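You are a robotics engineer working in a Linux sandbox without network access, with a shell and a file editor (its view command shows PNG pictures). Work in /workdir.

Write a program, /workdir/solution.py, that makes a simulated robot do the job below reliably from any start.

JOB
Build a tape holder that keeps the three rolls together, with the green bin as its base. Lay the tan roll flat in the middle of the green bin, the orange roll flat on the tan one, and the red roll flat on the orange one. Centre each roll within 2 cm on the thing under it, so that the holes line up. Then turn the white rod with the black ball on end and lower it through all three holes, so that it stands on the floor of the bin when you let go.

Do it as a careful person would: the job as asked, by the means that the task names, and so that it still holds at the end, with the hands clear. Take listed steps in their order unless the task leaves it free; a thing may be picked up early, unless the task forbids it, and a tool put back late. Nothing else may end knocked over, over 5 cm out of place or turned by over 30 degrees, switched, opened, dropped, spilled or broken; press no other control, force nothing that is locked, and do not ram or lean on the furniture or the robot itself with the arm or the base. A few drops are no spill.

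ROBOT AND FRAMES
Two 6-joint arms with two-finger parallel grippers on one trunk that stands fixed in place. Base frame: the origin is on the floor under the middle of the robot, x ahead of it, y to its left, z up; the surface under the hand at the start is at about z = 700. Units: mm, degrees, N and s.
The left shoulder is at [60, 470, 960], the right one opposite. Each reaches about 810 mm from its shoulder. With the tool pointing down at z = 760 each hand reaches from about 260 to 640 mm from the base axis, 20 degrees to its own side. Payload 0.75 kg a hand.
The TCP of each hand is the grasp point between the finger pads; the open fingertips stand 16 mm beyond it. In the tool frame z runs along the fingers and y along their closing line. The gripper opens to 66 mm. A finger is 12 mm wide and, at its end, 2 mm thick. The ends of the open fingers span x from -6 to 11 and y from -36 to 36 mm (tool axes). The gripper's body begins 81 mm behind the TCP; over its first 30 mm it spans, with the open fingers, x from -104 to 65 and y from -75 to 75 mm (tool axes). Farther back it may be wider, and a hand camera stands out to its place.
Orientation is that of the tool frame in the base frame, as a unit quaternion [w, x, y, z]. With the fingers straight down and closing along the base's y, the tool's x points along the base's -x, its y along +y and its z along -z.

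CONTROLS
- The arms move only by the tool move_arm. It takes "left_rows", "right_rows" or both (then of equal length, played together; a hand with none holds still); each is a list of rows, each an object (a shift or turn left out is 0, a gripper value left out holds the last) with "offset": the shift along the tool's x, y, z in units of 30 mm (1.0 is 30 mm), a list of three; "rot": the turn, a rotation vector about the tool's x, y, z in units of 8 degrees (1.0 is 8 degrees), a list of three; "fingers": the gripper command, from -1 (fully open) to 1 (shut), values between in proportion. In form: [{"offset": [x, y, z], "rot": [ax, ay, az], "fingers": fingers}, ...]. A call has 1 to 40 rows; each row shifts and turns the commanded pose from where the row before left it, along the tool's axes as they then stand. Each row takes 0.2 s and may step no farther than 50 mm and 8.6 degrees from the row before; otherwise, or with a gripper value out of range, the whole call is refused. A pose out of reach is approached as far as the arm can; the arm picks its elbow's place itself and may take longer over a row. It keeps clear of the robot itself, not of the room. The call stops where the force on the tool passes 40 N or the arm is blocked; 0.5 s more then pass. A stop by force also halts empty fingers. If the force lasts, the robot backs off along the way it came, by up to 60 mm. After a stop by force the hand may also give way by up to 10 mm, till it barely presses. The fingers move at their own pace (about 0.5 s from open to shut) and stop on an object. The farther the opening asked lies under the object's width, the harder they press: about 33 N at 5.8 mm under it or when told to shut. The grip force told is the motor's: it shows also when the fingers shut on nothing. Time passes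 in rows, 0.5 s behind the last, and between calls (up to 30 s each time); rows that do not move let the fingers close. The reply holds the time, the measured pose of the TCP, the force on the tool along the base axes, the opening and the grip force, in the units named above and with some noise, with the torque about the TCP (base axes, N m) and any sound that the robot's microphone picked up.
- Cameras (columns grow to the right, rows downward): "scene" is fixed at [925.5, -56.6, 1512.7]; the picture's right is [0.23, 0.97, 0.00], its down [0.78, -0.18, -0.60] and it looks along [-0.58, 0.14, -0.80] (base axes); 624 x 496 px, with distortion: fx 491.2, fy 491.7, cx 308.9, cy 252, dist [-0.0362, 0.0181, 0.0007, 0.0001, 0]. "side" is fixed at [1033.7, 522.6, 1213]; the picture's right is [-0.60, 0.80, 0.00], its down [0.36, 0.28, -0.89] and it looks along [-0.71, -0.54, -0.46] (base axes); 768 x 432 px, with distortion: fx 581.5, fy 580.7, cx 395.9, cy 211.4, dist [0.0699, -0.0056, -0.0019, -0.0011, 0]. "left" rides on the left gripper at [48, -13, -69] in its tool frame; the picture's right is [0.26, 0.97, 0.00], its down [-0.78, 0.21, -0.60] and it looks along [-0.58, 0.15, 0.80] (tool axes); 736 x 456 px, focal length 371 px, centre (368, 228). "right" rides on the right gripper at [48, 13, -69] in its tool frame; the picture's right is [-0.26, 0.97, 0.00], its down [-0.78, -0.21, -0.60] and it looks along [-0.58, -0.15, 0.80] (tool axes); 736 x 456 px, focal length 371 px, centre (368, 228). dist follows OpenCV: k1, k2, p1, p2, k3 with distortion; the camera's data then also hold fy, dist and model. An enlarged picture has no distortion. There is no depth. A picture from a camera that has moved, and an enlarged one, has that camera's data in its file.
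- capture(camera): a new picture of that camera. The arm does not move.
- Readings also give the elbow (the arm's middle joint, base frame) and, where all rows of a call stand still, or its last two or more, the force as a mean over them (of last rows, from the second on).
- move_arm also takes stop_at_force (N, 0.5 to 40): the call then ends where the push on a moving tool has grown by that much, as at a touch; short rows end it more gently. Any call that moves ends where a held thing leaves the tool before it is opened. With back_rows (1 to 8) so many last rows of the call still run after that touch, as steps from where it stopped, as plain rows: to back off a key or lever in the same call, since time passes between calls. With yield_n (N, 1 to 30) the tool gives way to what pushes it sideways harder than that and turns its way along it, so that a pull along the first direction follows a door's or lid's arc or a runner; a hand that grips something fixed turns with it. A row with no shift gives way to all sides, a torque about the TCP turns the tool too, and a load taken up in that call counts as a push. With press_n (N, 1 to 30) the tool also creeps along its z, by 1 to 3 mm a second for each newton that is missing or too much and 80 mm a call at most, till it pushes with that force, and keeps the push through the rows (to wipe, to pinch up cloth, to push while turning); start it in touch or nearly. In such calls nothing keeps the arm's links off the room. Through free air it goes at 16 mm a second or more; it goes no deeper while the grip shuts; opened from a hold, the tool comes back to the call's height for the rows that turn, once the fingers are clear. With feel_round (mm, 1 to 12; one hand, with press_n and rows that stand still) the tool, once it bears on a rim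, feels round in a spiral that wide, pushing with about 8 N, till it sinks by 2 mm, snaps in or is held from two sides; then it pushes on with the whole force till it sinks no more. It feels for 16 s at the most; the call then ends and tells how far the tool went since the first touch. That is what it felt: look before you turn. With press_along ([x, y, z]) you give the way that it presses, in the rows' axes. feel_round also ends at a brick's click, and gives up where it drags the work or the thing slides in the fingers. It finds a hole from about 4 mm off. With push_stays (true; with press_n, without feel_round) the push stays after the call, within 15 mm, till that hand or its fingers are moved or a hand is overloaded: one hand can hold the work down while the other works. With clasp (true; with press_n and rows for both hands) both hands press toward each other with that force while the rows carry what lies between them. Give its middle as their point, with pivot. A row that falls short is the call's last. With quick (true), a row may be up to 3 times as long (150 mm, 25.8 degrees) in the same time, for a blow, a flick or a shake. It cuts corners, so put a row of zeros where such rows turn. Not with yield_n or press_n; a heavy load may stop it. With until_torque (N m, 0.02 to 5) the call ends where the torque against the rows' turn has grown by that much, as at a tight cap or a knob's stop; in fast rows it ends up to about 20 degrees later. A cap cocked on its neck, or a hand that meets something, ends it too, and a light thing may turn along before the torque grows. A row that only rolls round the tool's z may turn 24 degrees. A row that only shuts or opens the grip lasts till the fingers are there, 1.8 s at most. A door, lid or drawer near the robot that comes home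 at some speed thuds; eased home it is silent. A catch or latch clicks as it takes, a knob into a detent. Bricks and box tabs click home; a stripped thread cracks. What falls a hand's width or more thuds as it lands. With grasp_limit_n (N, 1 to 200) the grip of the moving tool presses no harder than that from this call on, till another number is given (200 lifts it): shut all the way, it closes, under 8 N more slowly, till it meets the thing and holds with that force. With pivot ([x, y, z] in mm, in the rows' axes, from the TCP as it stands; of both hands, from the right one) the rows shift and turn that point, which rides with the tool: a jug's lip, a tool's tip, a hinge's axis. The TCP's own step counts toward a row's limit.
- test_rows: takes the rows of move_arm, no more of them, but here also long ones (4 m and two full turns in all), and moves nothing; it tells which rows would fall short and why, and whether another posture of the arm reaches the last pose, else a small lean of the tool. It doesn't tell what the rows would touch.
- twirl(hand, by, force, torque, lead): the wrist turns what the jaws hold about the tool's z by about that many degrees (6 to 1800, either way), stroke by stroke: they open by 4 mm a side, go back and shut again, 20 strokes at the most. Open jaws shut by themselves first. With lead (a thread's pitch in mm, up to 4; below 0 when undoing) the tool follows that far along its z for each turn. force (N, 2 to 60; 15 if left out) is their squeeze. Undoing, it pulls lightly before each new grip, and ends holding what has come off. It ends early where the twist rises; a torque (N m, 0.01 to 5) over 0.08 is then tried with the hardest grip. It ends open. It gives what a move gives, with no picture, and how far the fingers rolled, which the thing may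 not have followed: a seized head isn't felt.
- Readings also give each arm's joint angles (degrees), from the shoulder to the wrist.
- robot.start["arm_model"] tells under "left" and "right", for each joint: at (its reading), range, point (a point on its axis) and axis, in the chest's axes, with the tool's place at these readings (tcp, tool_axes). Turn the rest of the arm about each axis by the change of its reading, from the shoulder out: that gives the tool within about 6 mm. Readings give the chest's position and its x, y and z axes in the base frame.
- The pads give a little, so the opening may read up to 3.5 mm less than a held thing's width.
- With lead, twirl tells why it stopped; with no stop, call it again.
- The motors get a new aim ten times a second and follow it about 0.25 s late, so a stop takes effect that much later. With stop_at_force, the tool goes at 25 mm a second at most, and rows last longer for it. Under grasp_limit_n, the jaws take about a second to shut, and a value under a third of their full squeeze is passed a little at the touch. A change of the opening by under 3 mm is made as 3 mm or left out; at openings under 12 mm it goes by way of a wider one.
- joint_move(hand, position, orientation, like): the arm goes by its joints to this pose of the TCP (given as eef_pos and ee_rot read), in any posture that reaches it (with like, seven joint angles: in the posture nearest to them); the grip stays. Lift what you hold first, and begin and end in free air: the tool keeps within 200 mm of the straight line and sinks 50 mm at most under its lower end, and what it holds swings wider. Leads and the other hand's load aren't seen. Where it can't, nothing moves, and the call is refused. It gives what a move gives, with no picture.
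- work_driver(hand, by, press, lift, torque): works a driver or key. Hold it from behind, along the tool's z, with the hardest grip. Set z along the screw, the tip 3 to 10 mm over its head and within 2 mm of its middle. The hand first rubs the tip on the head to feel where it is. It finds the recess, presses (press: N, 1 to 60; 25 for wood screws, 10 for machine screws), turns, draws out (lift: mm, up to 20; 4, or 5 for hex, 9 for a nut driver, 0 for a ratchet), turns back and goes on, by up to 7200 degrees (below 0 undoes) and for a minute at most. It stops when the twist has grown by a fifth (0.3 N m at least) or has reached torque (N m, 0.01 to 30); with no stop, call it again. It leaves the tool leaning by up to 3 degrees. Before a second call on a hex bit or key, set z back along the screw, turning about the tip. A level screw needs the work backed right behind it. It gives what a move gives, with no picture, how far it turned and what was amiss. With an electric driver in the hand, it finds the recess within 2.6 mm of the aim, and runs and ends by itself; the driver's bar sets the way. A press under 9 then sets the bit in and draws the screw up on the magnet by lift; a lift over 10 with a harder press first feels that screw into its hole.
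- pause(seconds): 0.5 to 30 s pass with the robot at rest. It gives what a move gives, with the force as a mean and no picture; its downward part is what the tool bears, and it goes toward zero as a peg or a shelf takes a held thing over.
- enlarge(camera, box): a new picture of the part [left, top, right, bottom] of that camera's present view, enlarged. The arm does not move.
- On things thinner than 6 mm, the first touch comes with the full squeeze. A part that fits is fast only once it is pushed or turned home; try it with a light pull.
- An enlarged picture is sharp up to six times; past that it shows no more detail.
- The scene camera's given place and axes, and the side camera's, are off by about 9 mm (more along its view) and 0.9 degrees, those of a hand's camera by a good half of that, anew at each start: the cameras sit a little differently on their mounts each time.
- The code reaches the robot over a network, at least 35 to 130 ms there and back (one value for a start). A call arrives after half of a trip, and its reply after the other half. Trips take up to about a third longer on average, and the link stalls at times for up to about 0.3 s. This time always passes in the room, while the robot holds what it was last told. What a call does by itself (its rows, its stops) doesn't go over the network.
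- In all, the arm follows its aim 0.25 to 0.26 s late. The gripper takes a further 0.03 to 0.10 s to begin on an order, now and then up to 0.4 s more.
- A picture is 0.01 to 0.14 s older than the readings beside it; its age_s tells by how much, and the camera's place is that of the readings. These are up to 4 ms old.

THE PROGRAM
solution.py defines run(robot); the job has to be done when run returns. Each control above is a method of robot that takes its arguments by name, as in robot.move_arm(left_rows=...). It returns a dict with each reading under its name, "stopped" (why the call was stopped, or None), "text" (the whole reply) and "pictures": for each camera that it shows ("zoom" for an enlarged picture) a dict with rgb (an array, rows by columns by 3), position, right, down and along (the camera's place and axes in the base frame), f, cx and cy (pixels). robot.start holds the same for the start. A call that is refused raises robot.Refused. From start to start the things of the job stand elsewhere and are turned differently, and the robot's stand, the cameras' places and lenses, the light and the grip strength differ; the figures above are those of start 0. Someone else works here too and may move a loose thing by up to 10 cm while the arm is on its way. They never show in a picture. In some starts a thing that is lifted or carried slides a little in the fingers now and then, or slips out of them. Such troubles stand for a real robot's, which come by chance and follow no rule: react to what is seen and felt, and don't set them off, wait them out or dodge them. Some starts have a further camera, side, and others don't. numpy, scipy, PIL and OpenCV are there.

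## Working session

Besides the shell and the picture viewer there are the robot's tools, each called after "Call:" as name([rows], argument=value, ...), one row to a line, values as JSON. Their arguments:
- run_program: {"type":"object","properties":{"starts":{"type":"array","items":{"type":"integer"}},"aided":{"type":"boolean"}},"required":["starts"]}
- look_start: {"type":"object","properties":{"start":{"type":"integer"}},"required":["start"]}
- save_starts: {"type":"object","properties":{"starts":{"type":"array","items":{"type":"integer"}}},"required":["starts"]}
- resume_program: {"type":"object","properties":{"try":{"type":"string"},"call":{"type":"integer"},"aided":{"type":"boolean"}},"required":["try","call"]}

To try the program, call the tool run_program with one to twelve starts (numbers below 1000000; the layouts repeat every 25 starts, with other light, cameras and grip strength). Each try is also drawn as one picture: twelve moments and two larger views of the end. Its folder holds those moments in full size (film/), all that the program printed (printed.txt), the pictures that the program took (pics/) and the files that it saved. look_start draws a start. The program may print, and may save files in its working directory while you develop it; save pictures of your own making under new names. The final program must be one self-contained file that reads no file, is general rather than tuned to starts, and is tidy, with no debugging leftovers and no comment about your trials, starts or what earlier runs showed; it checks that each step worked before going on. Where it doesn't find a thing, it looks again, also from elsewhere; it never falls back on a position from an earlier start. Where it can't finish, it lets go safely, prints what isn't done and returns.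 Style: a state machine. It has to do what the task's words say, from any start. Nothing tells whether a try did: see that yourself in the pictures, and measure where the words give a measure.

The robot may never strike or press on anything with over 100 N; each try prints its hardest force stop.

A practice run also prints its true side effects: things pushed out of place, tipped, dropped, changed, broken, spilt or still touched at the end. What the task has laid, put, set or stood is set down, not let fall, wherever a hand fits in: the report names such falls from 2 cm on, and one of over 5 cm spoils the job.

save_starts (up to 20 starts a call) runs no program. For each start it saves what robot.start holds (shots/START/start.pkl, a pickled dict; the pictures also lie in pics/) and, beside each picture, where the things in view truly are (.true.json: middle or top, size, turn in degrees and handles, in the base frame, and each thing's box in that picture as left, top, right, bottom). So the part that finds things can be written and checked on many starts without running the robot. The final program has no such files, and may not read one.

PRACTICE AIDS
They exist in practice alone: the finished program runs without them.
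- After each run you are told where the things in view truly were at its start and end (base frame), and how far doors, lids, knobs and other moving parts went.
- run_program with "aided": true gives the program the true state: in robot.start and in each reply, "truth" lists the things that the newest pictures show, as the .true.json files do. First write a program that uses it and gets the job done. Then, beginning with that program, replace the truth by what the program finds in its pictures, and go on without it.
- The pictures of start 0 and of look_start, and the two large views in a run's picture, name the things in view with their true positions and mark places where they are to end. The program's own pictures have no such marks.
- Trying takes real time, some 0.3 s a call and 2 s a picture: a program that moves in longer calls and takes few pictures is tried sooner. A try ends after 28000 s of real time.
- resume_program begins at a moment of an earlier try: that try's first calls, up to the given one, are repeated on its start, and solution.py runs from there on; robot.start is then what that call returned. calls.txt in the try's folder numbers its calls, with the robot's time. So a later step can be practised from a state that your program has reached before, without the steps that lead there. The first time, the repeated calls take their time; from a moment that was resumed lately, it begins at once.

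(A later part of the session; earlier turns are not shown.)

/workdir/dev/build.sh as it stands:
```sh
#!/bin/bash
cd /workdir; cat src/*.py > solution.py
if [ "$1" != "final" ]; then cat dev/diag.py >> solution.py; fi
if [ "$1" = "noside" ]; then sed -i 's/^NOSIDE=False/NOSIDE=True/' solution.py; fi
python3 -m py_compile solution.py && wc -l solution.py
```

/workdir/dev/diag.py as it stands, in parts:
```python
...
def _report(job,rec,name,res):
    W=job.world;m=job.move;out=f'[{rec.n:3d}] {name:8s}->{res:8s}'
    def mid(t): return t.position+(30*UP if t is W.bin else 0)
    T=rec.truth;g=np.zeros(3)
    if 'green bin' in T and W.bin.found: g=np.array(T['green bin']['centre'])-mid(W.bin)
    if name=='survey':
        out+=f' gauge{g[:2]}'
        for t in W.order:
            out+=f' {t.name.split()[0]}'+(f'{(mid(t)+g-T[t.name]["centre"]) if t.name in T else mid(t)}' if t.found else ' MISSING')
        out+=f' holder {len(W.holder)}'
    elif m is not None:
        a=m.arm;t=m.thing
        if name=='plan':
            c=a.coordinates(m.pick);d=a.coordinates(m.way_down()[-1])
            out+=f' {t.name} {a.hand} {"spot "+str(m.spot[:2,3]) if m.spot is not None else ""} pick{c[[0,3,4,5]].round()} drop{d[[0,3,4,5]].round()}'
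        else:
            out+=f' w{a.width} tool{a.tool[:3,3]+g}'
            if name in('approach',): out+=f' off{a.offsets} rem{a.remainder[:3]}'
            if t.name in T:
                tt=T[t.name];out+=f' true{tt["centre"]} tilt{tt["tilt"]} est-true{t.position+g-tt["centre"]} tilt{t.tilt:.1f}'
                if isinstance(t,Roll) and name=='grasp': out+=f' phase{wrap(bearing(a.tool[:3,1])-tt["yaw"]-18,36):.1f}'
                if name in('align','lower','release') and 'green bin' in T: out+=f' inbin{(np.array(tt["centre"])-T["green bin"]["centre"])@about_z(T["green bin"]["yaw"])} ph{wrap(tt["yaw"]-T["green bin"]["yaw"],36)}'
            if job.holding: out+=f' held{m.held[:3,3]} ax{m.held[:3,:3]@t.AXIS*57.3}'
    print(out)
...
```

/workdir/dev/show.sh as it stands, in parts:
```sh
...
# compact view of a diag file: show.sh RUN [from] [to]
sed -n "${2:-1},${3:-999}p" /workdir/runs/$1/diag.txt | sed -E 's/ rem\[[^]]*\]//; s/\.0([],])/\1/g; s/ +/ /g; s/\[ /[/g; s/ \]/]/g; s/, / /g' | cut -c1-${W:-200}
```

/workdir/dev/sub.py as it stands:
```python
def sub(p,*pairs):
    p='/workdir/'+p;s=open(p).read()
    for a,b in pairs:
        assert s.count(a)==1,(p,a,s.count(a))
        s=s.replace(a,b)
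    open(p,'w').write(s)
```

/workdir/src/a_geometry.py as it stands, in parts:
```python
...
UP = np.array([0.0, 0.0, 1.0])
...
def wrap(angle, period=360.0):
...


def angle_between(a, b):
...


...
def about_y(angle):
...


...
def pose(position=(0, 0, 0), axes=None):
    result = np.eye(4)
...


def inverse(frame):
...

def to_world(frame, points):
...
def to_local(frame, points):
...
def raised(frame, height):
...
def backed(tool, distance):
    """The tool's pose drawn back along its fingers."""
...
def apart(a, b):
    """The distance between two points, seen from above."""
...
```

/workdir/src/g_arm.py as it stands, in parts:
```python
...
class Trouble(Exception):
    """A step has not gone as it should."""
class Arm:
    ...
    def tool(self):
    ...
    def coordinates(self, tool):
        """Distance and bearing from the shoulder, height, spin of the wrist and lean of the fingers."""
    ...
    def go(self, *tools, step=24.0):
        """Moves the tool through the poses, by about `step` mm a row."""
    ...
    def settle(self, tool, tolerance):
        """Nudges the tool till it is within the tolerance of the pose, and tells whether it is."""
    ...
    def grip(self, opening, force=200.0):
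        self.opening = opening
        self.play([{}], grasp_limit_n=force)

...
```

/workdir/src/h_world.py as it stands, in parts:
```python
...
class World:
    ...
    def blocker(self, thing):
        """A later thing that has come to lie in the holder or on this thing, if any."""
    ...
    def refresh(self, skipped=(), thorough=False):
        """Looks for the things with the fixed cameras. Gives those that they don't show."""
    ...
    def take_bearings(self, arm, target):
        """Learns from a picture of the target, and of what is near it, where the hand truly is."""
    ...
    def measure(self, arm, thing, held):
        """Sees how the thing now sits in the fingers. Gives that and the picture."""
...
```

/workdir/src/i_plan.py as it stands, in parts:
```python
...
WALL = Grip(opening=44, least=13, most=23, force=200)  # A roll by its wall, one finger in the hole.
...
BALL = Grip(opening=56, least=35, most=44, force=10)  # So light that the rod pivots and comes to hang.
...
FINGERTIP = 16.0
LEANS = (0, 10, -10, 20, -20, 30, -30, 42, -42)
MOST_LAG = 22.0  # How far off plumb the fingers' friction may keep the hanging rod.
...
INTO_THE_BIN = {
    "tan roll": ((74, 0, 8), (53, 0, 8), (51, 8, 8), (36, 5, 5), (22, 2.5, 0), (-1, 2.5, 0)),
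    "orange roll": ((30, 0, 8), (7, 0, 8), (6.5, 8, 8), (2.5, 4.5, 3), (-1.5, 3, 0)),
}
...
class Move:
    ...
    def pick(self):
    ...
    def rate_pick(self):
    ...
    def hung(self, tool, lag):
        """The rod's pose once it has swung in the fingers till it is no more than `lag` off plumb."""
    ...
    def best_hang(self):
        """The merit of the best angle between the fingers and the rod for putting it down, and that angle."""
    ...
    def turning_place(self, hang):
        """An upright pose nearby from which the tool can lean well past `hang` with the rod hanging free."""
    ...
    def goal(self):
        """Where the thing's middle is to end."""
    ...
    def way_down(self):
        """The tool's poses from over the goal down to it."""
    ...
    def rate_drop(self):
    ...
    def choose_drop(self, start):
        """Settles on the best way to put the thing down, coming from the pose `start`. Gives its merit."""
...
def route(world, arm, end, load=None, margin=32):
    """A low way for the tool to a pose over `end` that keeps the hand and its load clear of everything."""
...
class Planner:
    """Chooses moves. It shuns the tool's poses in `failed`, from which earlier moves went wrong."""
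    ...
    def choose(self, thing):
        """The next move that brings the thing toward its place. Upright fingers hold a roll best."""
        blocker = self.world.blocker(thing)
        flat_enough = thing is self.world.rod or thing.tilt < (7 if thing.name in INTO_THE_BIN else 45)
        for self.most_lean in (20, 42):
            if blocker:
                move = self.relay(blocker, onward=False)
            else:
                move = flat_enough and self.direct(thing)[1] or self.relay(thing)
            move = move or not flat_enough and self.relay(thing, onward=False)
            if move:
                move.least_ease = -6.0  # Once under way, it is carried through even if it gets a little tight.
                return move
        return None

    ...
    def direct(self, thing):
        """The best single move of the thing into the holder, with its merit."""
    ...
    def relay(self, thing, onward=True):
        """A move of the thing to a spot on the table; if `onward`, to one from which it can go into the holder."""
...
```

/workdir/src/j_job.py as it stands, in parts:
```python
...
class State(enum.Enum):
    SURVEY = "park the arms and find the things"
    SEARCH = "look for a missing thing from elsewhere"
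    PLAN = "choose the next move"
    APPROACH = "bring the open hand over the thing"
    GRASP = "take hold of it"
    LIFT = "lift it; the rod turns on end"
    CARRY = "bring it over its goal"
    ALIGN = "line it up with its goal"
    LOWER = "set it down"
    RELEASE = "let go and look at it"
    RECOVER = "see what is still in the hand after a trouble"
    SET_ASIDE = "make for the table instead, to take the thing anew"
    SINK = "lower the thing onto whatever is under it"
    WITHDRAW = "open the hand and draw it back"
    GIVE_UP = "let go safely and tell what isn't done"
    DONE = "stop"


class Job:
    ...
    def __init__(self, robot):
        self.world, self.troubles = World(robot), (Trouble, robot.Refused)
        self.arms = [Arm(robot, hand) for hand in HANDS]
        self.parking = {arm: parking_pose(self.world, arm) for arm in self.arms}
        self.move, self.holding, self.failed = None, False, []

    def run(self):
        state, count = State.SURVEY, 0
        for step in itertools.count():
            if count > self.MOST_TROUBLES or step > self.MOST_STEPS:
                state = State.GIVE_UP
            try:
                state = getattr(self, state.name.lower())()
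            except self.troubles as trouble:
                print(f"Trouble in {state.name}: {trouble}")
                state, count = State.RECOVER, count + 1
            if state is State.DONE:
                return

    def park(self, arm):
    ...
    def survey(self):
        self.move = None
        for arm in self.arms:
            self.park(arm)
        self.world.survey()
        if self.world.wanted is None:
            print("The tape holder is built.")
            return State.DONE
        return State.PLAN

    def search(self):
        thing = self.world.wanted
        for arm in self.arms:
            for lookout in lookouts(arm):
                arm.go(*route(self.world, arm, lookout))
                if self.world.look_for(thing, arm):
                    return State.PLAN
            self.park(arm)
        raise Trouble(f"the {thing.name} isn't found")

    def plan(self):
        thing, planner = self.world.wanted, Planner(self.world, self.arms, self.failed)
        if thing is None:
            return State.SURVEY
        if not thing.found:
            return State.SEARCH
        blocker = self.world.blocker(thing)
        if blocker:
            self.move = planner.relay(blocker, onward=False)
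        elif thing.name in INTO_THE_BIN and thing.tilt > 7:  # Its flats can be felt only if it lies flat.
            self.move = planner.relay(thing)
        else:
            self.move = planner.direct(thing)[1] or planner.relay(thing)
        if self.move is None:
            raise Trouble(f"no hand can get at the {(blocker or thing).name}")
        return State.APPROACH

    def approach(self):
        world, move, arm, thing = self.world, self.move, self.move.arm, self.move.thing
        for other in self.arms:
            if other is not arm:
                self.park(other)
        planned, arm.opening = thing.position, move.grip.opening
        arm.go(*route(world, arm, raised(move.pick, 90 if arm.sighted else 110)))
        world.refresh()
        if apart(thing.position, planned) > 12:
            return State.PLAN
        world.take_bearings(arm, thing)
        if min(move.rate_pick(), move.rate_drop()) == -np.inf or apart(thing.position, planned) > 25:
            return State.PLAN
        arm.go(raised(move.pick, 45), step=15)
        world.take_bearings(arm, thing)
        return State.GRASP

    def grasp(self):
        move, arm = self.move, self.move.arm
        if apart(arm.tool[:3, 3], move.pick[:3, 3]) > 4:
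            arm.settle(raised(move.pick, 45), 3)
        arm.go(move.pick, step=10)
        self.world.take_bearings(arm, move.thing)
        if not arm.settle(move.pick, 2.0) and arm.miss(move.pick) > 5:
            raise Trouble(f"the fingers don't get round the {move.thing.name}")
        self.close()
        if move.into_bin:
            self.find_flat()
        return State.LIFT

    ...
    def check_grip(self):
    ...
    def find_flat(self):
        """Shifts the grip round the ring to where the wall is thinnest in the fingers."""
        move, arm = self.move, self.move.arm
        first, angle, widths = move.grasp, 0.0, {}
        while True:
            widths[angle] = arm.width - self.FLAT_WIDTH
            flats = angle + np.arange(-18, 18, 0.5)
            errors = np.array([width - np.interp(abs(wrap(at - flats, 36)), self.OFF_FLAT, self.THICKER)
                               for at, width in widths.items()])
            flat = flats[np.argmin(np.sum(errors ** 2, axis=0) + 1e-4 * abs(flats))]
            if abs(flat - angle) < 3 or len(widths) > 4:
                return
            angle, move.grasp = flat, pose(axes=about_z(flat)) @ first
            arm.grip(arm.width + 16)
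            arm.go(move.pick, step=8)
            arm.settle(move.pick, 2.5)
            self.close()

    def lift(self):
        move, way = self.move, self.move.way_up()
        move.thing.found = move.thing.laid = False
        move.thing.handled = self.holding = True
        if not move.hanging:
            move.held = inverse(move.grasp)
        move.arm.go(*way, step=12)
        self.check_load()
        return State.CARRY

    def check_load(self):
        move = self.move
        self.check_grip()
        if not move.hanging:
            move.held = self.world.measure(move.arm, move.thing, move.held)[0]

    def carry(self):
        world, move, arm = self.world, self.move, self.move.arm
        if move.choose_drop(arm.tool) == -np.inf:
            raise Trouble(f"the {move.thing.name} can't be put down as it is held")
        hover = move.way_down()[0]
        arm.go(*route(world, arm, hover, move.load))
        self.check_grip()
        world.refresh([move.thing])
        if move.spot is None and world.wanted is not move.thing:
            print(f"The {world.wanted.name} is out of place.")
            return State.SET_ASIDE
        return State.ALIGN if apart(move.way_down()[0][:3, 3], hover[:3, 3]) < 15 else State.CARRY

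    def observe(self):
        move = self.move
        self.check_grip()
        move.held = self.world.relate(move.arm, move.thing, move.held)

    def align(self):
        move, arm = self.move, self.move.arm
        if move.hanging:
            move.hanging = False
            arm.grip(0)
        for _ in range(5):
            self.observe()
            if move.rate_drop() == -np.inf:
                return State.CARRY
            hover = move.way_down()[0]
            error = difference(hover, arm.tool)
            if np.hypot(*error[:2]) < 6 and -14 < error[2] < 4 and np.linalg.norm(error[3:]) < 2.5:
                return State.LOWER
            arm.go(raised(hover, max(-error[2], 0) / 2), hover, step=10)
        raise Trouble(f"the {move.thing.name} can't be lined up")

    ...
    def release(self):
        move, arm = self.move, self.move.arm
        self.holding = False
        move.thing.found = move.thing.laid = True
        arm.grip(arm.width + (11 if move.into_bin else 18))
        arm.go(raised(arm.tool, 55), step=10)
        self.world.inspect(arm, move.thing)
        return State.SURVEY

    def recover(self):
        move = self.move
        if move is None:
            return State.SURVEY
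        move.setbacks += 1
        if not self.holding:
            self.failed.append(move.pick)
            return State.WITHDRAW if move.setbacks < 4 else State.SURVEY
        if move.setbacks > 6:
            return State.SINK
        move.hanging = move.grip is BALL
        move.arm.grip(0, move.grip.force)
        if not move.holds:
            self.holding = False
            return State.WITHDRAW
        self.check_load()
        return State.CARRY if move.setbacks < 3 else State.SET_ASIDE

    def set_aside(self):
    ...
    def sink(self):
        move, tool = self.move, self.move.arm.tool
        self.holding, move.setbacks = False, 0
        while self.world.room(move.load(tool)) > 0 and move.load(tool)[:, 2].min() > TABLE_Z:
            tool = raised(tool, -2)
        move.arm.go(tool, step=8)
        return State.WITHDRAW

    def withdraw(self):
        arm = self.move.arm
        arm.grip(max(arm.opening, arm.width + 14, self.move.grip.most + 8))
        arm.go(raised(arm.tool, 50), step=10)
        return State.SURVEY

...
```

```bash
cd /workdir/dev && python3 - <<'E'
from sub import sub
sub('src/i_plan.py',
('LEANS = (0, 10, -10, 20, -20, 30, -30, 42, -42)','LEANS = (0, 10, -10, 20, -20, 25, -25, 30, -30, 42, -42)'),
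('for self.most_lean in (20, 42):','for self.most_lean in (20, 25, 30, 42):'))
sub('src/j_job.py',
('''    LIFT = "lift it; the rod turns on end"
''','''    LIFT = "lift it; the rod comes to hang by its ball"
    UPEND = "lean the hand while the rod hangs, then grip hard"
'''),
('''        self.move, self.holding, self.failed = None, False, []
''','''        self.move, self.holding, self.failed, self.dead_ends = None, False, [], 0
'''),
('''            if count > self.MOST_TROUBLES or step > self.MOST_STEPS:''','''            if count > self.MOST_TROUBLES or step > self.MOST_STEPS or self.dead_ends > 2:'''),
('''            self.park(arm)
        raise Trouble(f"the {thing.name} isn't found")''','''            self.park(arm)
        self.dead_ends += 1
        raise Trouble(f"the {thing.name} isn't found")'''),
('''        thing, planner = self.world.wanted, Planner(self.world, self.arms, self.failed)
''','''        thing = self.world.wanted
'''),
('''        blocker = self.world.blocker(thing)
        if blocker:
            self.move = planner.relay(blocker, onward=False)
        elif thing.name in INTO_THE_BIN and thing.tilt > 7:  # Its flats can be felt only if it lies flat.
            self.move = planner.relay(thing)
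        else:
            self.move = planner.direct(thing)[1] or planner.relay(thing)
        if self.move is None:
            raise Trouble(f"no hand can get at the {(blocker or thing).name}")
''','''        self.move = Planner(self.world, self.arms, self.failed).choose(thing)
        if self.move is None:
            self.dead_ends += 1
            raise Trouble(f"no hand can get at the {thing.name}")
'''),
('''        planned, arm.opening = thing.position, move.grip.opening
        arm.go(*route(world, arm, raised(move.pick, 90 if arm.sighted else 110)))
        world.refresh()
        if apart(thing.position, planned) > 12:
            return State.PLAN
        world.take_bearings(arm, thing)
        if min(move.rate_pick(), move.rate_drop()) == -np.inf or apart(thing.position, planned) > 25:
            return State.PLAN
        arm.go(raised(move.pick, 45), step=15)
''','''        planned, arm.opening = move.pick, move.opening
        arm.go(*route(world, arm, backed(move.pick, 90 if arm.sighted else 110)))
        world.refresh()
        if apart(move.pick[:3, 3], planned[:3, 3]) > 12:
            return State.PLAN
        world.take_bearings(arm, thing)
        if (apart(move.pick[:3, 3], planned[:3, 3]) > 30
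                or min(move.rate_pick(), move.choose_drop(move.pick)) == -np.inf):
            return State.PLAN
        arm.go(backed(move.pick, 45), step=15)
'''),
('''        if apart(arm.tool[:3, 3], move.pick[:3, 3]) > 4:
            arm.settle(raised(move.pick, 45), 3)
''','''        if np.hypot(*to_local(move.pick, arm.tool[:3, 3])[:2]) > 4:
            arm.settle(backed(move.pick, 45), 3)
'''),
('''        if move.into_bin:
            self.find_flat()''','''        if move.grip is WALL and move.thing.tilt < 7:
            self.find_flat()'''),
('''        first, angle, widths = move.grasp, 0.0, {}
        while True:
            widths[angle] = arm.width - self.FLAT_WIDTH
            flats = angle + np.arange(-18, 18, 0.5)
            errors = np.array([width - np.interp(abs(wrap(at - flats, 36)), self.OFF_FLAT, self.THICKER)
                               for at, width in widths.items()])
            flat = flats[np.argmin(np.sum(errors ** 2, axis=0) + 1e-4 * abs(flats))]
            if abs(flat - angle) < 3 or len(widths) > 4:
                return
''','''        first, angle, widths = move.grasp, 0.0, {}
        thinnest = self.FLAT_WIDTH + 0.001 * angle_between(move.pick[:3, 2], -UP) ** 2
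        for left in range(5, -1, -1):
            widths[angle] = arm.width - thinnest
            flats = angle + np.arange(-18, 18, 0.5)
            errors = np.array([width - np.interp(abs(wrap(at - flats, 36)), self.OFF_FLAT, self.THICKER)
                               for at, width in widths.items()])
            flat = flats[np.argmin(np.sum(errors ** 2, axis=0) + 1e-4 * abs(flats))]
            if left == 1:
                flat = min(widths, key=widths.get)
            if abs(flat - angle) < 3 or widths[angle] < (0.3 if move.into_bin else 0.8) or not left:
                return
'''),
('''        if not move.hanging:
            move.held = inverse(move.grasp)
        move.arm.go(*way, step=12)
        self.check_load()
        return State.CARRY

    def check_load(self):
        move = self.move
        self.check_grip()
        if not move.hanging:
            move.held = self.world.measure(move.arm, move.thing, move.held)[0]
''','''        move.held = inverse(move.grasp)
        move.arm.go(*way, step=12)
        if move.hanging:
            self.let_hang()
            return State.UPEND
        self.check_load()
        return State.CARRY

    def check_load(self):
        self.check_grip()
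        self.move.held = self.world.measure(self.move.arm, self.move.thing, self.move.held)[0]

    def let_hang(self):
        self.check_grip()
        self.move.held = inverse(self.move.arm.tool) @ self.move.hung(self.move.arm.tool, MOST_LAG / 2)

    def upend(self):
        move, arm = self.move, self.move.arm
        move.hanging, hang = True, move.best_hang()[1]
        upright, lean = move.turning_place(hang), hang + MOST_LAG / 2 * np.sign(hang - move.hang)
        arm.grip(0, move.grip.force)
        arm.go(*route(self.world, arm, upright @ pose(axes=about_y(lean)), move.load), step=20)
        for left in range(3, -1, -1):
            self.let_hang()
            self.check_load()
            if abs(hang - move.hang) < 6 or not left:
                break
            lean = np.clip(lean + hang - move.hang, hang - MOST_LAG, hang + MOST_LAG + 4)
            arm.go(pose(arm.tool[:3, 3], upright[:3, :3] @ about_y(lean)), step=12)
        arm.grip(0)
        move.hanging = False
        return State.CARRY
'''),
('''        if move.hanging:
            move.hanging = False
            arm.grip(0)
        for _ in range(5):''','''        for _ in range(5):'''),
('''        arm.grip(arm.width + (11 if move.into_bin else 18))
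        arm.go(raised(arm.tool, 55), step=10)
''','''        arm.grip(arm.width + (11 if move.into_bin else 18))
        arm.go(backed(arm.tool, 55), step=10)
'''),
('''        move.hanging = move.grip is BALL
        move.arm.grip(0, move.grip.force)
        if not move.holds:
            self.holding = False
            return State.WITHDRAW
        self.check_load()
        return State.CARRY if move.setbacks < 3 else State.SET_ASIDE
''','''        move.arm.grip(0)
        if not move.holds:
            self.holding = False
            move.thing.laid = (move.arm.tool @ move.held)[2, 3] < move.goal[2] + 18
            return State.WITHDRAW
        if move.grip is BALL and move.setbacks < 3:
            return State.UPEND
        move.hanging = False
        self.check_load()
        return State.CARRY if move.setbacks < 3 else State.SET_ASIDE
'''),
('''        self.holding, move.setbacks = False, 0
''','''        self.holding, move.thing.laid, move.setbacks = False, True, 0
'''),
('''        arm.grip(max(arm.opening, arm.width + 14, self.move.grip.most + 8))
        arm.go(raised(arm.tool, 50), step=10)
''','''        arm.grip(arm.opening or self.move.grip.most + 8)
        arm.go(backed(arm.tool, 50), step=10)
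'''))
sub('src/g_arm.py',
('''        self.opening = opening
''','''        self.opening = min(opening, self.OPEN)
'''))
sub('dev/diag.py',
('''            c=a.coordinates(m.pick);d=a.coordinates(m.way_down()[-1])
            out+=f' {t.name} {a.hand} {"spot "+str(m.spot[:2,3]) if m.spot is not None else ""} pick{c[[0,3,4,5]].round()} drop{d[[0,3,4,5]].round()}\'''',
'''            c=a.coordinates(m.pick)
            out+=f' {t.name} {a.hand} {"spot "+str(m.spot[:2,3]) if m.spot is not None else ""} pick{c[[0,3,4,5]].round()} opening {m.opening}\''''),
('''            if job.holding: out+=f' held''','''            if name in('upend','carry'): out+=f' at{a.coordinates(a.tool)[[0,3,4,5]].round()}'
            if job.holding and t is W.rod: out+=f' hang{m.hang:.0f} ball{to_world(m.held,[82,0,0])}'
            elif job.holding: out+=f' held'''))
E
cat > brief.sh <<'E'
#!/bin/bash
# brief view: plans, troubles, surveys' holder count, sounds
for r in "$@"; do echo "== $r"; grep -E '^\[ *[0-9]+\] plan|^Trouble|^The|^Not|CRASH|SOUND|stopped' /workdir/runs/$r/diag.txt | sed -E 's/ +/ /g; s/\[ /[/g; s/\.([] ])/\1/g; s/plan ->APPROACH//; s/stopped: time.*stopped in/stopped in/; s/ opening [0-9]+//' | cut -c1-130 | uniq -c | sed 's/^ *1 //' ; done
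E
chmod +x brief.sh; ./build.sh
```

```text
1935 solution.py
```

Call:
run_program(starts=[0,8,5,4], aided=true)

```text
start 0: the program ran to its end; ended at 236 s after 197 calls; force stops 0; side effects: none; picture: runs/014_start0/film.png
truly, at the start (base frame, mm): tape roll middle [399.0, 306.0, 724.0], turned 146.0 degrees; first green parts bin top [425.0, 69.0, 706.0], turned 160.0 degrees; marking tape roll middle [349.0, -123.0, 725.0], turned 112.0 degrees; warning tape roll middle [617.0, -86.0, 724.0], turned 74.0 degrees; downrod middle [574.0, 274.0, 721.0], turned -132.0 degrees; parts bin middle [425.0, 69.0, 730.0], turned 160.0 degrees
truly, at the end (base frame, mm): tape roll middle [425.0, 79.0, 730.0], turned -94.0 degrees; marking tape roll middle [424.0, 78.0, 779.0], turned 122.0 degrees; warning tape roll middle [422.0, 79.0, 828.0], turned 88.0 degrees; downrod middle [423.0, 80.0, 806.0], turned 98.0 degrees
Trouble in CARRY: the left arm was stopped in row 11 (left hand): the held thing left the tool; the commanded pose is now the measured one
The tape holder is built.
cpu 41 s True

start 8: the program ran to its end; ended at 288 s after 225 calls; force stops 0; side effects: none; picture: runs/014_start8/film.png
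truly, at the start (base frame, mm): tape roll middle [435.0, 275.0, 724.0], turned 42.0 degrees; first green parts bin top [430.0, 61.0, 706.0], turned -90.0 degrees; marking tape roll middle [437.0, -198.0, 725.0], turned 26.0 degrees; warning tape roll middle [581.0, -180.0, 724.0], turned -2.0 degrees; downrod middle [572.0, 146.0, 721.0], turned -105.0 degrees; parts bin middle [430.0, 61.0, 730.0], turned -90.0 degrees
truly, at the end (base frame, mm): tape roll middle [439.0, 61.0, 730.0], turned 123.0 degrees; marking tape roll middle [435.0, 62.0, 779.0], turned 56.0 degrees; warning tape roll middle [438.0, 63.0, 828.0], turned 16.0 degrees; downrod middle [437.0, 67.0, 806.0], turned -90.0 degrees
The tape holder is built.
cpu 38 s True

start 5: the program ran to its end; ended at 378 s after 308 calls; force stops 0; side effects: none; picture: runs/014_start5/film.png
truly, at the start (base frame, mm): tape roll middle [324.0, 312.0, 724.0], turned 49.0 degrees; first green parts bin top [475.0, 81.0, 706.0], turned -172.0 degrees; marking tape roll middle [376.0, -215.0, 725.0], turned 157.0 degrees; warning tape roll middle [562.0, -197.0, 724.0], turned 96.0 degrees; downrod middle [470.0, 298.0, 721.0], turned -74.0 degrees; parts bin middle [475.0, 81.0, 730.0], turned -172.0 degrees
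truly, at the end (base frame, mm): tape roll middle [476.0, 71.0, 730.0], turned -133.0 degrees; marking tape roll middle [476.0, 71.0, 779.0], turned -170.0 degrees; warning tape roll middle [473.0, 70.0, 828.0], turned 137.0 degrees; downrod middle [478.0, 70.0, 806.0], turned -93.0 degrees
Trouble in CARRY: the right arm was stopped in row 5 (right hand): the held thing left the tool; the commanded pose is now the measured one
Trouble in APPROACH: the right hand's camera doesn't show the orange roll where it was
The tape holder is built.
cpu 82 s True

start 4: the program ran to its end; ended at 256 s after 187 calls; force stops 0; side effects: none; picture: runs/014_start4/film.png
truly, at the start (base frame, mm): tape roll middle [384.0, 119.0, 724.0], turned 151.0 degrees; first green parts bin top [385.0, -70.0, 706.0], turned -154.0 degrees; marking tape roll middle [362.0, -262.0, 725.0], turned 94.0 degrees; warning tape roll middle [551.0, -300.0, 724.0], turned -125.0 degrees; downrod middle [546.0, 131.0, 721.0], turned 90.0 degrees; parts bin middle [385.0, -70.0, 730.0], turned -154.0 degrees; tape measure middle [750.0, -294.0, 733.0], turned -90.0 degrees
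truly, at the end (base frame, mm): tape roll middle [384.0, -65.0, 730.0], turned 137.0 degrees; marking tape roll middle [383.0, -69.0, 779.0], turned 101.0 degrees; warning tape roll middle [384.0, -67.0, 828.0], turned -111.0 degrees; downrod middle [385.0, -69.0, 806.0], turned -148.0 degrees
Trouble in APPROACH: the left hand's camera doesn't show the tan roll where it was
The tape holder is built.
cpu 36 s True
```

```bash
cd /workdir && dev/brief.sh 014_start0 014_start8 014_start5 014_start4; grep -hE 'upend|\] lift.*hang' runs/014_*/diag.txt | sed -E 's/ +/ /g' | cut -c1-200; grep -n -B3 -A12 'Trouble in CARRY' runs/014_start0/diag.txt runs/014_start5/diag.txt -h | sed -E 's/ rem\[[^]]*\]//; s/\.0([],])/\1/g; s/ +/ /g; s/\[ /[/g; s/ \]/]/g; s/, / /g' | cut -c1-190
```

```text
== 014_start0
[4]  tan roll left pick[415 -125 -0 10]
 stopped in row 11 (left hand): the held thing left the tool; the commanded pose is now the measured one
Trouble in CARRY: the left arm was stopped in row 11 (left hand): the held thing left the tool; the commanded pose is now the meas
[30]  tan roll left pick[497 34 -0 -0]
[70]  orange roll left pick[633 -149 0 20]
[110]  red roll right pick[655 153 0 25]
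[157]  rod left pick[548 -85 -0 0]
The tape holder is built.
== 014_start8
[4]  tan roll left pick[489 62 -0 -0]
[54]  orange roll right pick[435 -152 -0 10]
[101]  red roll right pick[567 -154 -0 20]
[139]  rod left spot [556 240] pick[605 -107 12 10]
[179]  rod left pick[518 -75 8 10]
The tape holder is built.
== 014_start5
[4]  tan roll left pick[350 -105 -0 0]
[49]  orange roll right spot [340 -48] pick[447 -57 -0 0]
 stopped in row 5 (right hand): the held thing left the tool; the commanded pose is now the measured one
Trouble in CARRY: the right arm was stopped in row 5 (right hand): the held thing left the tool; the commanded pose is now the mea
[72]  orange roll right spot [340 -48] pick[447 -54 0 -0]
Trouble in APPROACH: the right hand's camera doesn't show the orange roll where it was
[85]  orange roll right spot [364 -72] pick[455 -61 0 0]
[125]  orange roll left pick[582 -124 0 10]
[176]  red roll right spot [340 -72] pick[557 -25 0 -0]
[222]  red roll left pick[565 95 -0 0]
[264]  rod left pick[497 -136 0 10]
The tape holder is built.
== 014_start4
[5]  tan roll left pick[459 53 0 -20]
Trouble in APPROACH: the left hand's camera doesn't show the tan roll where it was
[16]  tan roll left pick[464 18 -0 -10]
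[59]  orange roll right pick[405 120 0 -0]
[102]  red roll right pick[563 110 0 -0]
[145]  rod left pick[553 62 -8 -0]
The tape holder is built.
[168] lift ->UPEND w38.9 tool[537.5 204.5 911. ] true[541.0, 198.0, 826.0] tilt94 est-true[ 39.6 73. -105. ] tilt0.0 hang11 ball[3. 0. 2.]
[173] upend ->CARRY w38.1 tool[442.4 256.8 921.5] true[460.0, 248.0, 839.0] tilt103 est-true[-2.1 -3.9 0.1] tilt75.0 at[ 440. -150. 0. 29.] hang15 ball[-2.4 0.1 1.9]
[156] lift ->UPEND w39.9 tool[545.2 211. 905.5] true[554.0, 210.0, 818.0] tilt90 est-true[ -7.9 -79.7 -97. ] tilt0.0 hang11 ball[ 3. -0. 4.]
[161] upend ->CARRY w38.8 tool[442.4 167.8 922.2] true[471.0, 180.0, 844.0] tilt107 est-true[-4.1 -2.1 -2.7] tilt74.4 at[490. 119. -1. 59.] hang43 ball[1.1 1.8 5. ]
[275] lift ->UPEND w37.9 tool[489.9 226.1 909.7] true[491.0, 228.0, 828.0] tilt88 est-true[ -22.4 70. -107. ] tilt0.0 hang21 ball[3. 0. 2.]
[279] upend ->CARRY w37.5 tool[568.6 286.3 919.7] true[581.0, 270.0, 841.0] tilt103 est-true[-0.2 1.5 -0.7] tilt76.8 at[ 542. -150. -0. 41.] hang28 ball[ 0.4 0.9 -0.1]
[150] lift ->CARRY w23.9 tool[569.2 152.5 752.7] true[568.0, 147.0, 748.0] tilt3 est-true[ 0.7 1.7 -0. ] tilt0.7 hang101 ball[83.6 0.6 20.3]
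[190] lift ->UPEND w38.8 tool[495.1 195.7 908.2] true[503.0, 184.0, 822.0] tilt91 est-true[ 50.1 64.6 -101. ] tilt0.0 hang21 ball[3. 0. 4.]
[195] upend ->CARRY w38.4 tool[509.9 286.9 920.8] true[521.0, 274.0, 834.0] tilt102 est-true[-0.6 -1.3 3.8] tilt76.5 at[ 488. -150. -1. 35.] hang22 ball[-3.8 0.3 1.9]
8-[21] lift ->CARRY w15.7 tool[436.8 324. 768.3] true[397 309 757] tilt1 est-true[-1.8 -0.7 0.4] tilt0.9 held[-1. 44.4 11.1] ax[9.4 -0.5 -56.5]
9- stopped: time: 35.4 left_eef_pos: [474.4 217.9 825.3] left_ee_rot: stopped in row 11 (left hand): the held thing left the tool; the commanded pose is now the measured one
10-[22] carry ->TROUBLE w0.0 tool[470.5 217.9 822.3] true[463 230 724] tilt0 est-true[-67.8 78.3 33.4] tilt0.9 at[484. -131. -1. 13.] held[-1. 44.4 11.1] ax[9.4 -0.5 -56.5]
11:Trouble in CARRY: the left arm was stopped in row 11 (left hand): the held thing left the tool; the commanded pose is now the measured one
12-[23] recover ->WITHDRAW w0.0 tool[470.4 217.9 822.1] true[463 230 724] tilt0 est-true[-67.8 78.3 33.4] tilt0.9
13-[25] withdraw->SURVEY w31.1 tool[470.7 228.8 880.5] true[463 230 724] tilt0 est-true[-67.8 78.3 33.4] tilt0.9
14-[30] survey ->PLAN gauge[-3.5 -0.3] green[0. 0. 0.] tan[-1. -0.4 -0.] orange[0.8 -0.3 -0.] red[0.2 0.5 0.] rod[-1.8 0.9 -0.] holder 1
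15-[30] plan ->APPROACH tan roll left pick[497. 34. -0. -0.] opening 44
16-[36] approach->GRASP w44.0 tool[504. 253. 775.1] off[-1.5 -0.4 0.9 4.5 -2. -1.4] true[463 230 724] tilt0 est-true[-0.7 -0.1 0.] tilt0.0
17- probe w15.7 phase2.1
18-[40] grasp ->LIFT w15.7 tool[503.5 247.9 731.2] true[466 226 724] tilt0 est-true[-3.7 3.4 0.] tilt0.0 phase2.1
19-[42] lift ->CARRY w15.7 tool[499.7 252.9 763.4] true[463 231 757] tilt0 est-true[-1. -0.9 -0.3] tilt0.5 held[1. -44. 6.8] ax[-0.2 0.3 -57.3]
20-[45] carry ->ALIGN w15.7 tool[391.6 98.3 833.2] true[426 66 827] tilt8 est-true[35.4 164.2 -70.3] tilt0.5 at[500. -100. 2. 8.] held[1. -44. 6.8] ax[-0.2 0.3 -57.3]
21-[52] align ->LOWER w15.7 tool[391.3 98.2 811.5] true[425 70 806] tilt8 est-true[0.3 -0.2 0.3] tilt7.8 inbin[0.3 -0.9 76.] ph0.0 held[0.8 -44. 7.1] ax[-0.1 0.1 -57.3]
22-[60] lower ->RELEASE w15.7 tool[391.6 102.8 738.3] true[426 75 730] tilt0 est-true[-0.4 -0.1 0.8] tilt0.3 inbin[1.1 -2.8 0.] ph0.0 held[0.7 -44. 7.2] ax[-0.1 0.2 -57.3]
23-[65] release ->SURVEY w26.7 tool[394.5 101.3 795.] true[424 76 730] tilt0 est-true[-0.2 -0.2 0.3] tilt0.0 inbin[1.1 -2.8 0.] ph0.0
--
18-[63] lift ->CARRY w15.8 tool[417.9 -218.2 765.] true[374 -219 729] tilt3 est-true[-5.3 -2. 15.] tilt10.8 held[7.4 48.5 21.4] ax[-1.5 -10.2 -56.4]
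19- stopped: time: 89.2 left_eef_pos: [317 564.6 1006] left_ee_rot: stopped in row 5 (right hand): the held thing left the tool; the commanded pose is now the measured one
20-[64] carry ->TROUBLE w0.0 tool[416.7 -197.9 790.3] true[378 -215 725] tilt0 est-true[-9.3 -6. 19.] tilt10.8 at[451. -50. 1. 0.] held[7.4 48.5 21.4] ax[-1.5 -10.2 -56.4]
21:Trouble in CARRY: the right arm was stopped in row 5 (right hand): the held thing left the tool; the commanded pose is now the measured one
22-[65] recover ->WITHDRAW w0.0 tool[417.1 -199.4 790.] true[378 -215 725] tilt0 est-true[-9.3 -6. 19.] tilt10.8
23-[67] withdraw->SURVEY w31.0 tool[418.4 -197.8 852.1] true[378 -215 725] tilt0 est-true[-9.3 -6. 19.] tilt10.8
24-[72] survey ->PLAN gauge[-1.8 -1.9] green[0. 0. 0.] tan[-0.4 0.4 0.3] orange[-0.2 -0.3 0.] red[0. 0.8 0.] rod[-2.2 0.1 0.] holder 2
25-[72] plan ->APPROACH orange roll right spot [340. -48.] pick[447. -54. 0. -0.] opening 44
26-[78] approach->TROUBLE w43.9 tool[423.5 -207.2 778.7] off[0.8 -0.4 0.9 -0.8 -2.6 -1.6] true[412 -256 725] tilt0 est-true[-33.6 40.2 0.] tilt0.0
27-Trouble in APPROACH: the right hand's camera doesn't show the orange roll where it was
28-[78] recover ->WITHDRAW w43.9 tool[423.5 -207.2 778.7] true[412 -256 725] tilt0 est-true[-33.6 40.2 0.] tilt0.0
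29-[80] withdraw->SURVEY w43.9 tool[423.5 -207.3 826.7] true[412 -256 725] tilt0 est-true[-33.6 40.2 0.] tilt0.0
30-[85] survey ->PLAN gauge[-1.8 -1.8] green[0. 0. 0.] tan[-0.6 0.5 0.3] orange[0.4 0.3 -0.] red[0. 0.9 0.] rod[-2.3 0.2 0.] holder 2
31-[85] plan ->APPROACH orange roll right spot [364. -72.] pick[455. -61. 0. 0.] opening 44
32-[91] approach->GRASP w43.9 tool[455. -253.2 779.5] off[0.8 -0.6 1.2 -1. -2.6 -1.4] true[412 -256 725] tilt0 est-true[0.1 0.3 0.] tilt0.0
33- probe w16.3 phase-2.6
```

Call:
run_program(starts=[2,3,6,7,9,10,11,12,13,14], aided=true)

```text
start 2: the program ran to its end; ended at 246 s after 184 calls; force stops 0; side effects: none; picture: runs/015_start2/film.png
truly, at the start (base frame, mm): tape roll middle [379.0, 184.0, 724.0], turned -48.0 degrees; first green parts bin top [368.0, -39.0, 706.0], turned -102.0 degrees; marking tape roll middle [367.0, -300.0, 725.0], turned -89.0 degrees; warning tape roll middle [625.0, -288.0, 724.0], turned 0.0 degrees; downrod middle [569.0, 204.0, 721.0], turned 153.0 degrees; parts bin middle [368.0, -39.0, 730.0], turned -102.0 degrees
truly, at the end (base frame, mm): tape roll middle [358.0, -32.0, 730.0], turned 79.0 degrees; marking tape roll middle [357.0, -32.0, 779.0], turned 7.0 degrees; warning tape roll middle [357.0, -32.0, 828.0], turned 47.0 degrees; downrod middle [357.0, -32.0, 806.0], turned -121.0 degrees
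The tape holder is built.
cpu 38 s True

start 3: the program ran to its end; ended at 271 s after 215 calls; force stops 0; side effects: none; picture: runs/015_start3/film.png
truly, at the start (base frame, mm): tape roll middle [344.0, 265.0, 724.0], turned -168.0 degrees; first green parts bin top [326.0, 55.0, 706.0], turned 6.0 degrees; marking tape roll middle [349.0, -133.0, 725.0], turned -54.0 degrees; warning tape roll middle [539.0, -66.0, 724.0], turned -21.0 degrees; downrod middle [511.0, 257.0, 721.0], turned 128.0 degrees; parts bin middle [326.0, 55.0, 730.0], turned 6.0 degrees; tape measure middle [700.0, -137.0, 733.0], turned -90.0 degrees
truly, at the end (base frame, mm): tape roll middle [324.0, 62.0, 730.0], turned -174.0 degrees; marking tape roll middle [324.0, 60.0, 779.0], turned 150.0 degrees; warning tape roll middle [324.0, 62.0, 828.0], turned 13.0 degrees; downrod middle [324.0, 60.0, 806.0], turned 107.0 degrees
The tape holder is built.
cpu 43 s True

start 6: the program ran to its end; ended at 232 s after 185 calls; force stops 0; side effects: none; picture: runs/015_start6/film.png
truly, at the start (base frame, mm): tape roll middle [333.0, 260.0, 724.0], turned -134.0 degrees; first green parts bin top [330.0, 8.0, 706.0], turned -90.0 degrees; marking tape roll middle [308.0, -236.0, 725.0], turned -148.0 degrees; warning tape roll middle [573.0, -192.0, 724.0], turned -56.0 degrees; downrod middle [502.0, 178.0, 721.0], turned -64.0 degrees; parts bin middle [330.0, 8.0, 730.0], turned -90.0 degrees
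truly, at the end (base frame, mm): tape roll middle [329.0, 6.0, 730.0], turned 128.0 degrees; marking tape roll middle [332.0, 6.0, 779.0], turned 162.0 degrees; warning tape roll middle [331.0, 5.0, 828.0], turned -19.0 degrees; downrod middle [329.0, 7.0, 806.0], turned 46.0 degrees
Trouble in APPROACH: the left hand's camera doesn't show the tan roll where it was
The tape holder is built.
cpu 31 s True

start 7: the program ran to its end; ended at 251 s after 193 calls; force stops 0; side effects: none; picture: runs/015_start7/film.png
truly, at the start (base frame, mm): tape roll middle [365.0, 148.0, 724.0], turned -118.0 degrees; first green parts bin top [389.0, -45.0, 706.0], turned -90.0 degrees; marking tape roll middle [356.0, -311.0, 725.0], turned 156.0 degrees; warning tape roll middle [636.0, -235.0, 724.0], turned -63.0 degrees; downrod middle [573.0, 91.0, 721.0], turned 82.0 degrees; parts bin middle [389.0, -45.0, 730.0], turned -90.0 degrees
truly, at the end (base frame, mm): tape roll middle [381.0, -42.0, 730.0], turned 17.0 degrees; marking tape roll middle [380.0, -42.0, 779.0], turned -90.0 degrees; warning tape roll middle [381.0, -41.0, 828.0], turned -19.0 degrees; downrod middle [384.0, -42.0, 806.0], turned 154.0 degrees
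The tape holder is built.
cpu 29 s True

start 9: the program ran to its end; ended at 328 s after 258 calls; force stops 1, the hardest at 40 N; side effects: none; picture: runs/015_start9/film.png
truly, at the start (base frame, mm): tape roll middle [343.0, 408.0, 724.0], turned 174.0 degrees; first green parts bin top [339.0, 145.0, 706.0], turned 94.0 degrees; marking tape roll middle [376.0, -38.0, 725.0], turned -29.0 degrees; warning tape roll middle [568.0, -78.0, 724.0], turned 12.0 degrees; downrod middle [522.0, 314.0, 721.0], turned 16.0 degrees; parts bin middle [339.0, 145.0, 730.0], turned 94.0 degrees
truly, at the end (base frame, mm): tape roll middle [330.0, 146.0, 730.0], turned 132.0 degrees; marking tape roll middle [330.0, 145.0, 779.0], turned -48.0 degrees; warning tape roll middle [331.0, 145.0, 828.0], turned 55.0 degrees; downrod middle [331.0, 145.0, 806.0], turned 145.0 degrees; parts bin middle [332.0, 145.0, 730.0], turned 96.0 degrees
Trouble in CARRY: the red roll can't be put down as it is held
Trouble in CARRY: the red roll can't be put down as it is held
Trouble in CARRY: the red roll can't be put down as it is held
Trouble in CARRY: the right arm was stopped in row 5 (right hand): the held thing left the tool; the commanded pose is now the measured one
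Trouble in CARRY: the red roll can't be put down as it is held
Trouble in CARRY: the red roll can't be put down as it is held
Trouble in CARRY: the red roll can't be put down as it is held
Trouble in CARRY: the right arm was stopped in row 5 (right hand): the force on the tool passed its limit at 40 N (the readings are from after the sto
The tape holder is built.
cpu 60 s True

start 10: the program ran to its end; ended at 286 s after 214 calls; force stops 0; side effects: none; picture: runs/015_start10/film.png
truly, at the start (base frame, mm): tape roll middle [370.0, -11.0, 724.0], turned -90.0 degrees; first green parts bin top [463.0, -202.0, 706.0], turned 41.0 degrees; marking tape roll middle [354.0, -408.0, 725.0], turned -72.0 degrees; warning tape roll middle [543.0, -430.0, 724.0], turned 73.0 degrees; downrod middle [453.0, 111.0, 721.0], turned -10.0 degrees; parts bin middle [463.0, -202.0, 730.0], turned 41.0 degrees; tape measure middle [750.0, -391.0, 733.0], turned -90.0 degrees
truly, at the end (base frame, mm): tape roll middle [460.0, -198.0, 730.0], turned -104.0 degrees; marking tape roll middle [459.0, -197.0, 779.0], turned -33.0 degrees; warning tape roll middle [460.0, -197.0, 828.0], turned 104.0 degrees; downrod middle [692.0, -41.0, 721.0], turned -151.0 degrees; parts bin middle [460.0, -199.0, 730.0], turned 40.0 degrees
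Trouble in APPROACH: the right hand's camera doesn't show the tan roll where it was
Trouble in ALIGN: the fingers don't hold the rod
Trouble in PLAN: no hand can get at the rod
Trouble in PLAN: no hand can get at the rod
Trouble in PLAN: no hand can get at the rod
Not in place: rod
cpu 55 s True

start 11: the program ran to its end; ended at 241 s after 180 calls; force stops 0; side effects: none; picture: runs/015_start11/film.png
truly, at the start (base frame, mm): tape roll middle [344.0, 288.0, 724.0], turned 106.0 degrees; first green parts bin top [344.0, 70.0, 706.0], turned -91.0 degrees; marking tape roll middle [418.0, -220.0, 725.0], turned -14.0 degrees; warning tape roll middle [552.0, -67.0, 724.0], turned -175.0 degrees; downrod middle [571.0, 242.0, 721.0], turned -92.0 degrees; parts bin middle [344.0, 70.0, 730.0], turned -91.0 degrees
truly, at the end (base frame, mm): tape roll middle [338.0, 69.0, 730.0], turned 51.0 degrees; first green parts bin top [340.0, 68.0, 706.0], turned -91.0 degrees; marking tape roll middle [337.0, 68.0, 779.0], turned -127.0 degrees; warning tape roll middle [336.0, 71.0, 828.0], turned -143.0 degrees; downrod middle [333.0, 74.0, 806.0], turned 156.0 degrees
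The tape holder is built.
cpu 30 s True

start 12: the program ran to its end; ended at 236 s after 187 calls; force stops 0; side effects: none; picture: runs/015_start12/film.png
truly, at the start (base frame, mm): tape roll middle [374.0, 233.0, 724.0], turned -12.0 degrees; first green parts bin top [380.0, -44.0, 706.0], turned -90.0 degrees; marking tape roll middle [397.0, -245.0, 725.0], turned -76.0 degrees; warning tape roll middle [541.0, -88.0, 724.0], turned -177.0 degrees; downrod middle [580.0, 131.0, 721.0], turned 166.0 degrees; parts bin middle [380.0, -44.0, 730.0], turned -90.0 degrees
truly, at the end (base frame, mm): tape roll middle [378.0, -45.0, 730.0], turned -49.0 degrees; marking tape roll middle [380.0, -39.0, 779.0], turned -126.0 degrees; warning tape roll middle [379.0, -42.0, 828.0], turned -167.0 degrees; downrod middle [378.0, -39.0, 806.0], turned 42.0 degrees
The tape holder is built.
cpu 31 s True

start 13: the program ran to its end; ended at 412 s after 322 calls; force stops 7, the hardest at 47 N; side effects: none; picture: runs/015_start13/film.png
truly, at the start (base frame, mm): tape roll middle [367.0, 306.0, 724.0], turned -157.0 degrees; first green parts bin top [380.0, 71.0, 706.0], turned -90.0 degrees; marking tape roll middle [443.0, -215.0, 725.0], turned -70.0 degrees; warning tape roll middle [554.0, 13.0, 724.0], turned -151.0 degrees; downrod middle [613.0, 279.0, 721.0], turned -145.0 degrees; parts bin middle [380.0, 71.0, 730.0], turned -90.0 degrees
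truly, at the end (base frame, mm): tape roll middle [375.0, 67.0, 730.0], turned 126.0 degrees; marking tape roll middle [375.0, 66.0, 779.0], turned -53.0 degrees; warning tape roll middle [375.0, 65.0, 828.0], turned -160.0 degrees; downrod middle [375.0, 65.0, 806.0], turned 180.0 degrees
was stopped in row 5 (left hand): the force on the tool passed its limit at 40 N (the readings are from after the stop)
Trouble in CARRY: the left arm was stopped in row 3 (left hand): the force on the tool passed its limit at 40 N (the readings are from after the stop)
Trouble in CARRY: the left arm was stopped in row 3 (left hand): the force on the tool passed its limit at 40 N (the readings are from after the stop)
Trouble in CARRY: the left arm was stopped in row 6 (left hand): the force on the tool passed its limit at 40 N (the readings are from after the stop)
Trouble in CARRY: the left arm was stopped in row 7 (left hand): the force on the tool passed its limit at 40 N (the readings are from after the stop)
Trouble in CARRY: the left arm was stopped in row 5 (left hand): the force on the tool passed its limit at 47 N (the readings are from after the stop)
The tape holder is built.
cpu 64 s True

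start 14: the program ran to its end; ended at 355 s after 280 calls; force stops 0; side effects: none; picture: runs/015_start14/film.png
truly, at the start (base frame, mm): tape roll middle [412.0, 281.0, 724.0], turned 153.0 degrees; first green parts bin top [420.0, 57.0, 706.0], turned -1.0 degrees; marking tape roll middle [411.0, -166.0, 725.0], turned 84.0 degrees; warning tape roll middle [587.0, -120.0, 724.0], turned 143.0 degrees; downrod middle [615.0, 233.0, 721.0], turned 61.0 degrees; parts bin middle [420.0, 57.0, 730.0], turned -1.0 degrees
truly, at the end (base frame, mm): tape roll middle [419.0, 61.0, 730.0], turned -1.0 degrees; marking tape roll middle [418.0, 59.0, 779.0], turned 35.0 degrees; warning tape roll middle [421.0, 60.0, 828.0], turned 160.0 degrees; downrod middle [420.0, 63.0, 806.0], turned -96.0 degrees
Trouble in APPROACH: the left hand's camera doesn't show the tan roll where it was
Trouble in LOWER: the rod doesn't go down
Trouble in CARRY: the rod can't be put down as it is held
Trouble in CARRY: the rod can't be put down as it is held
The tape holder is built.
cpu 52 s True
```

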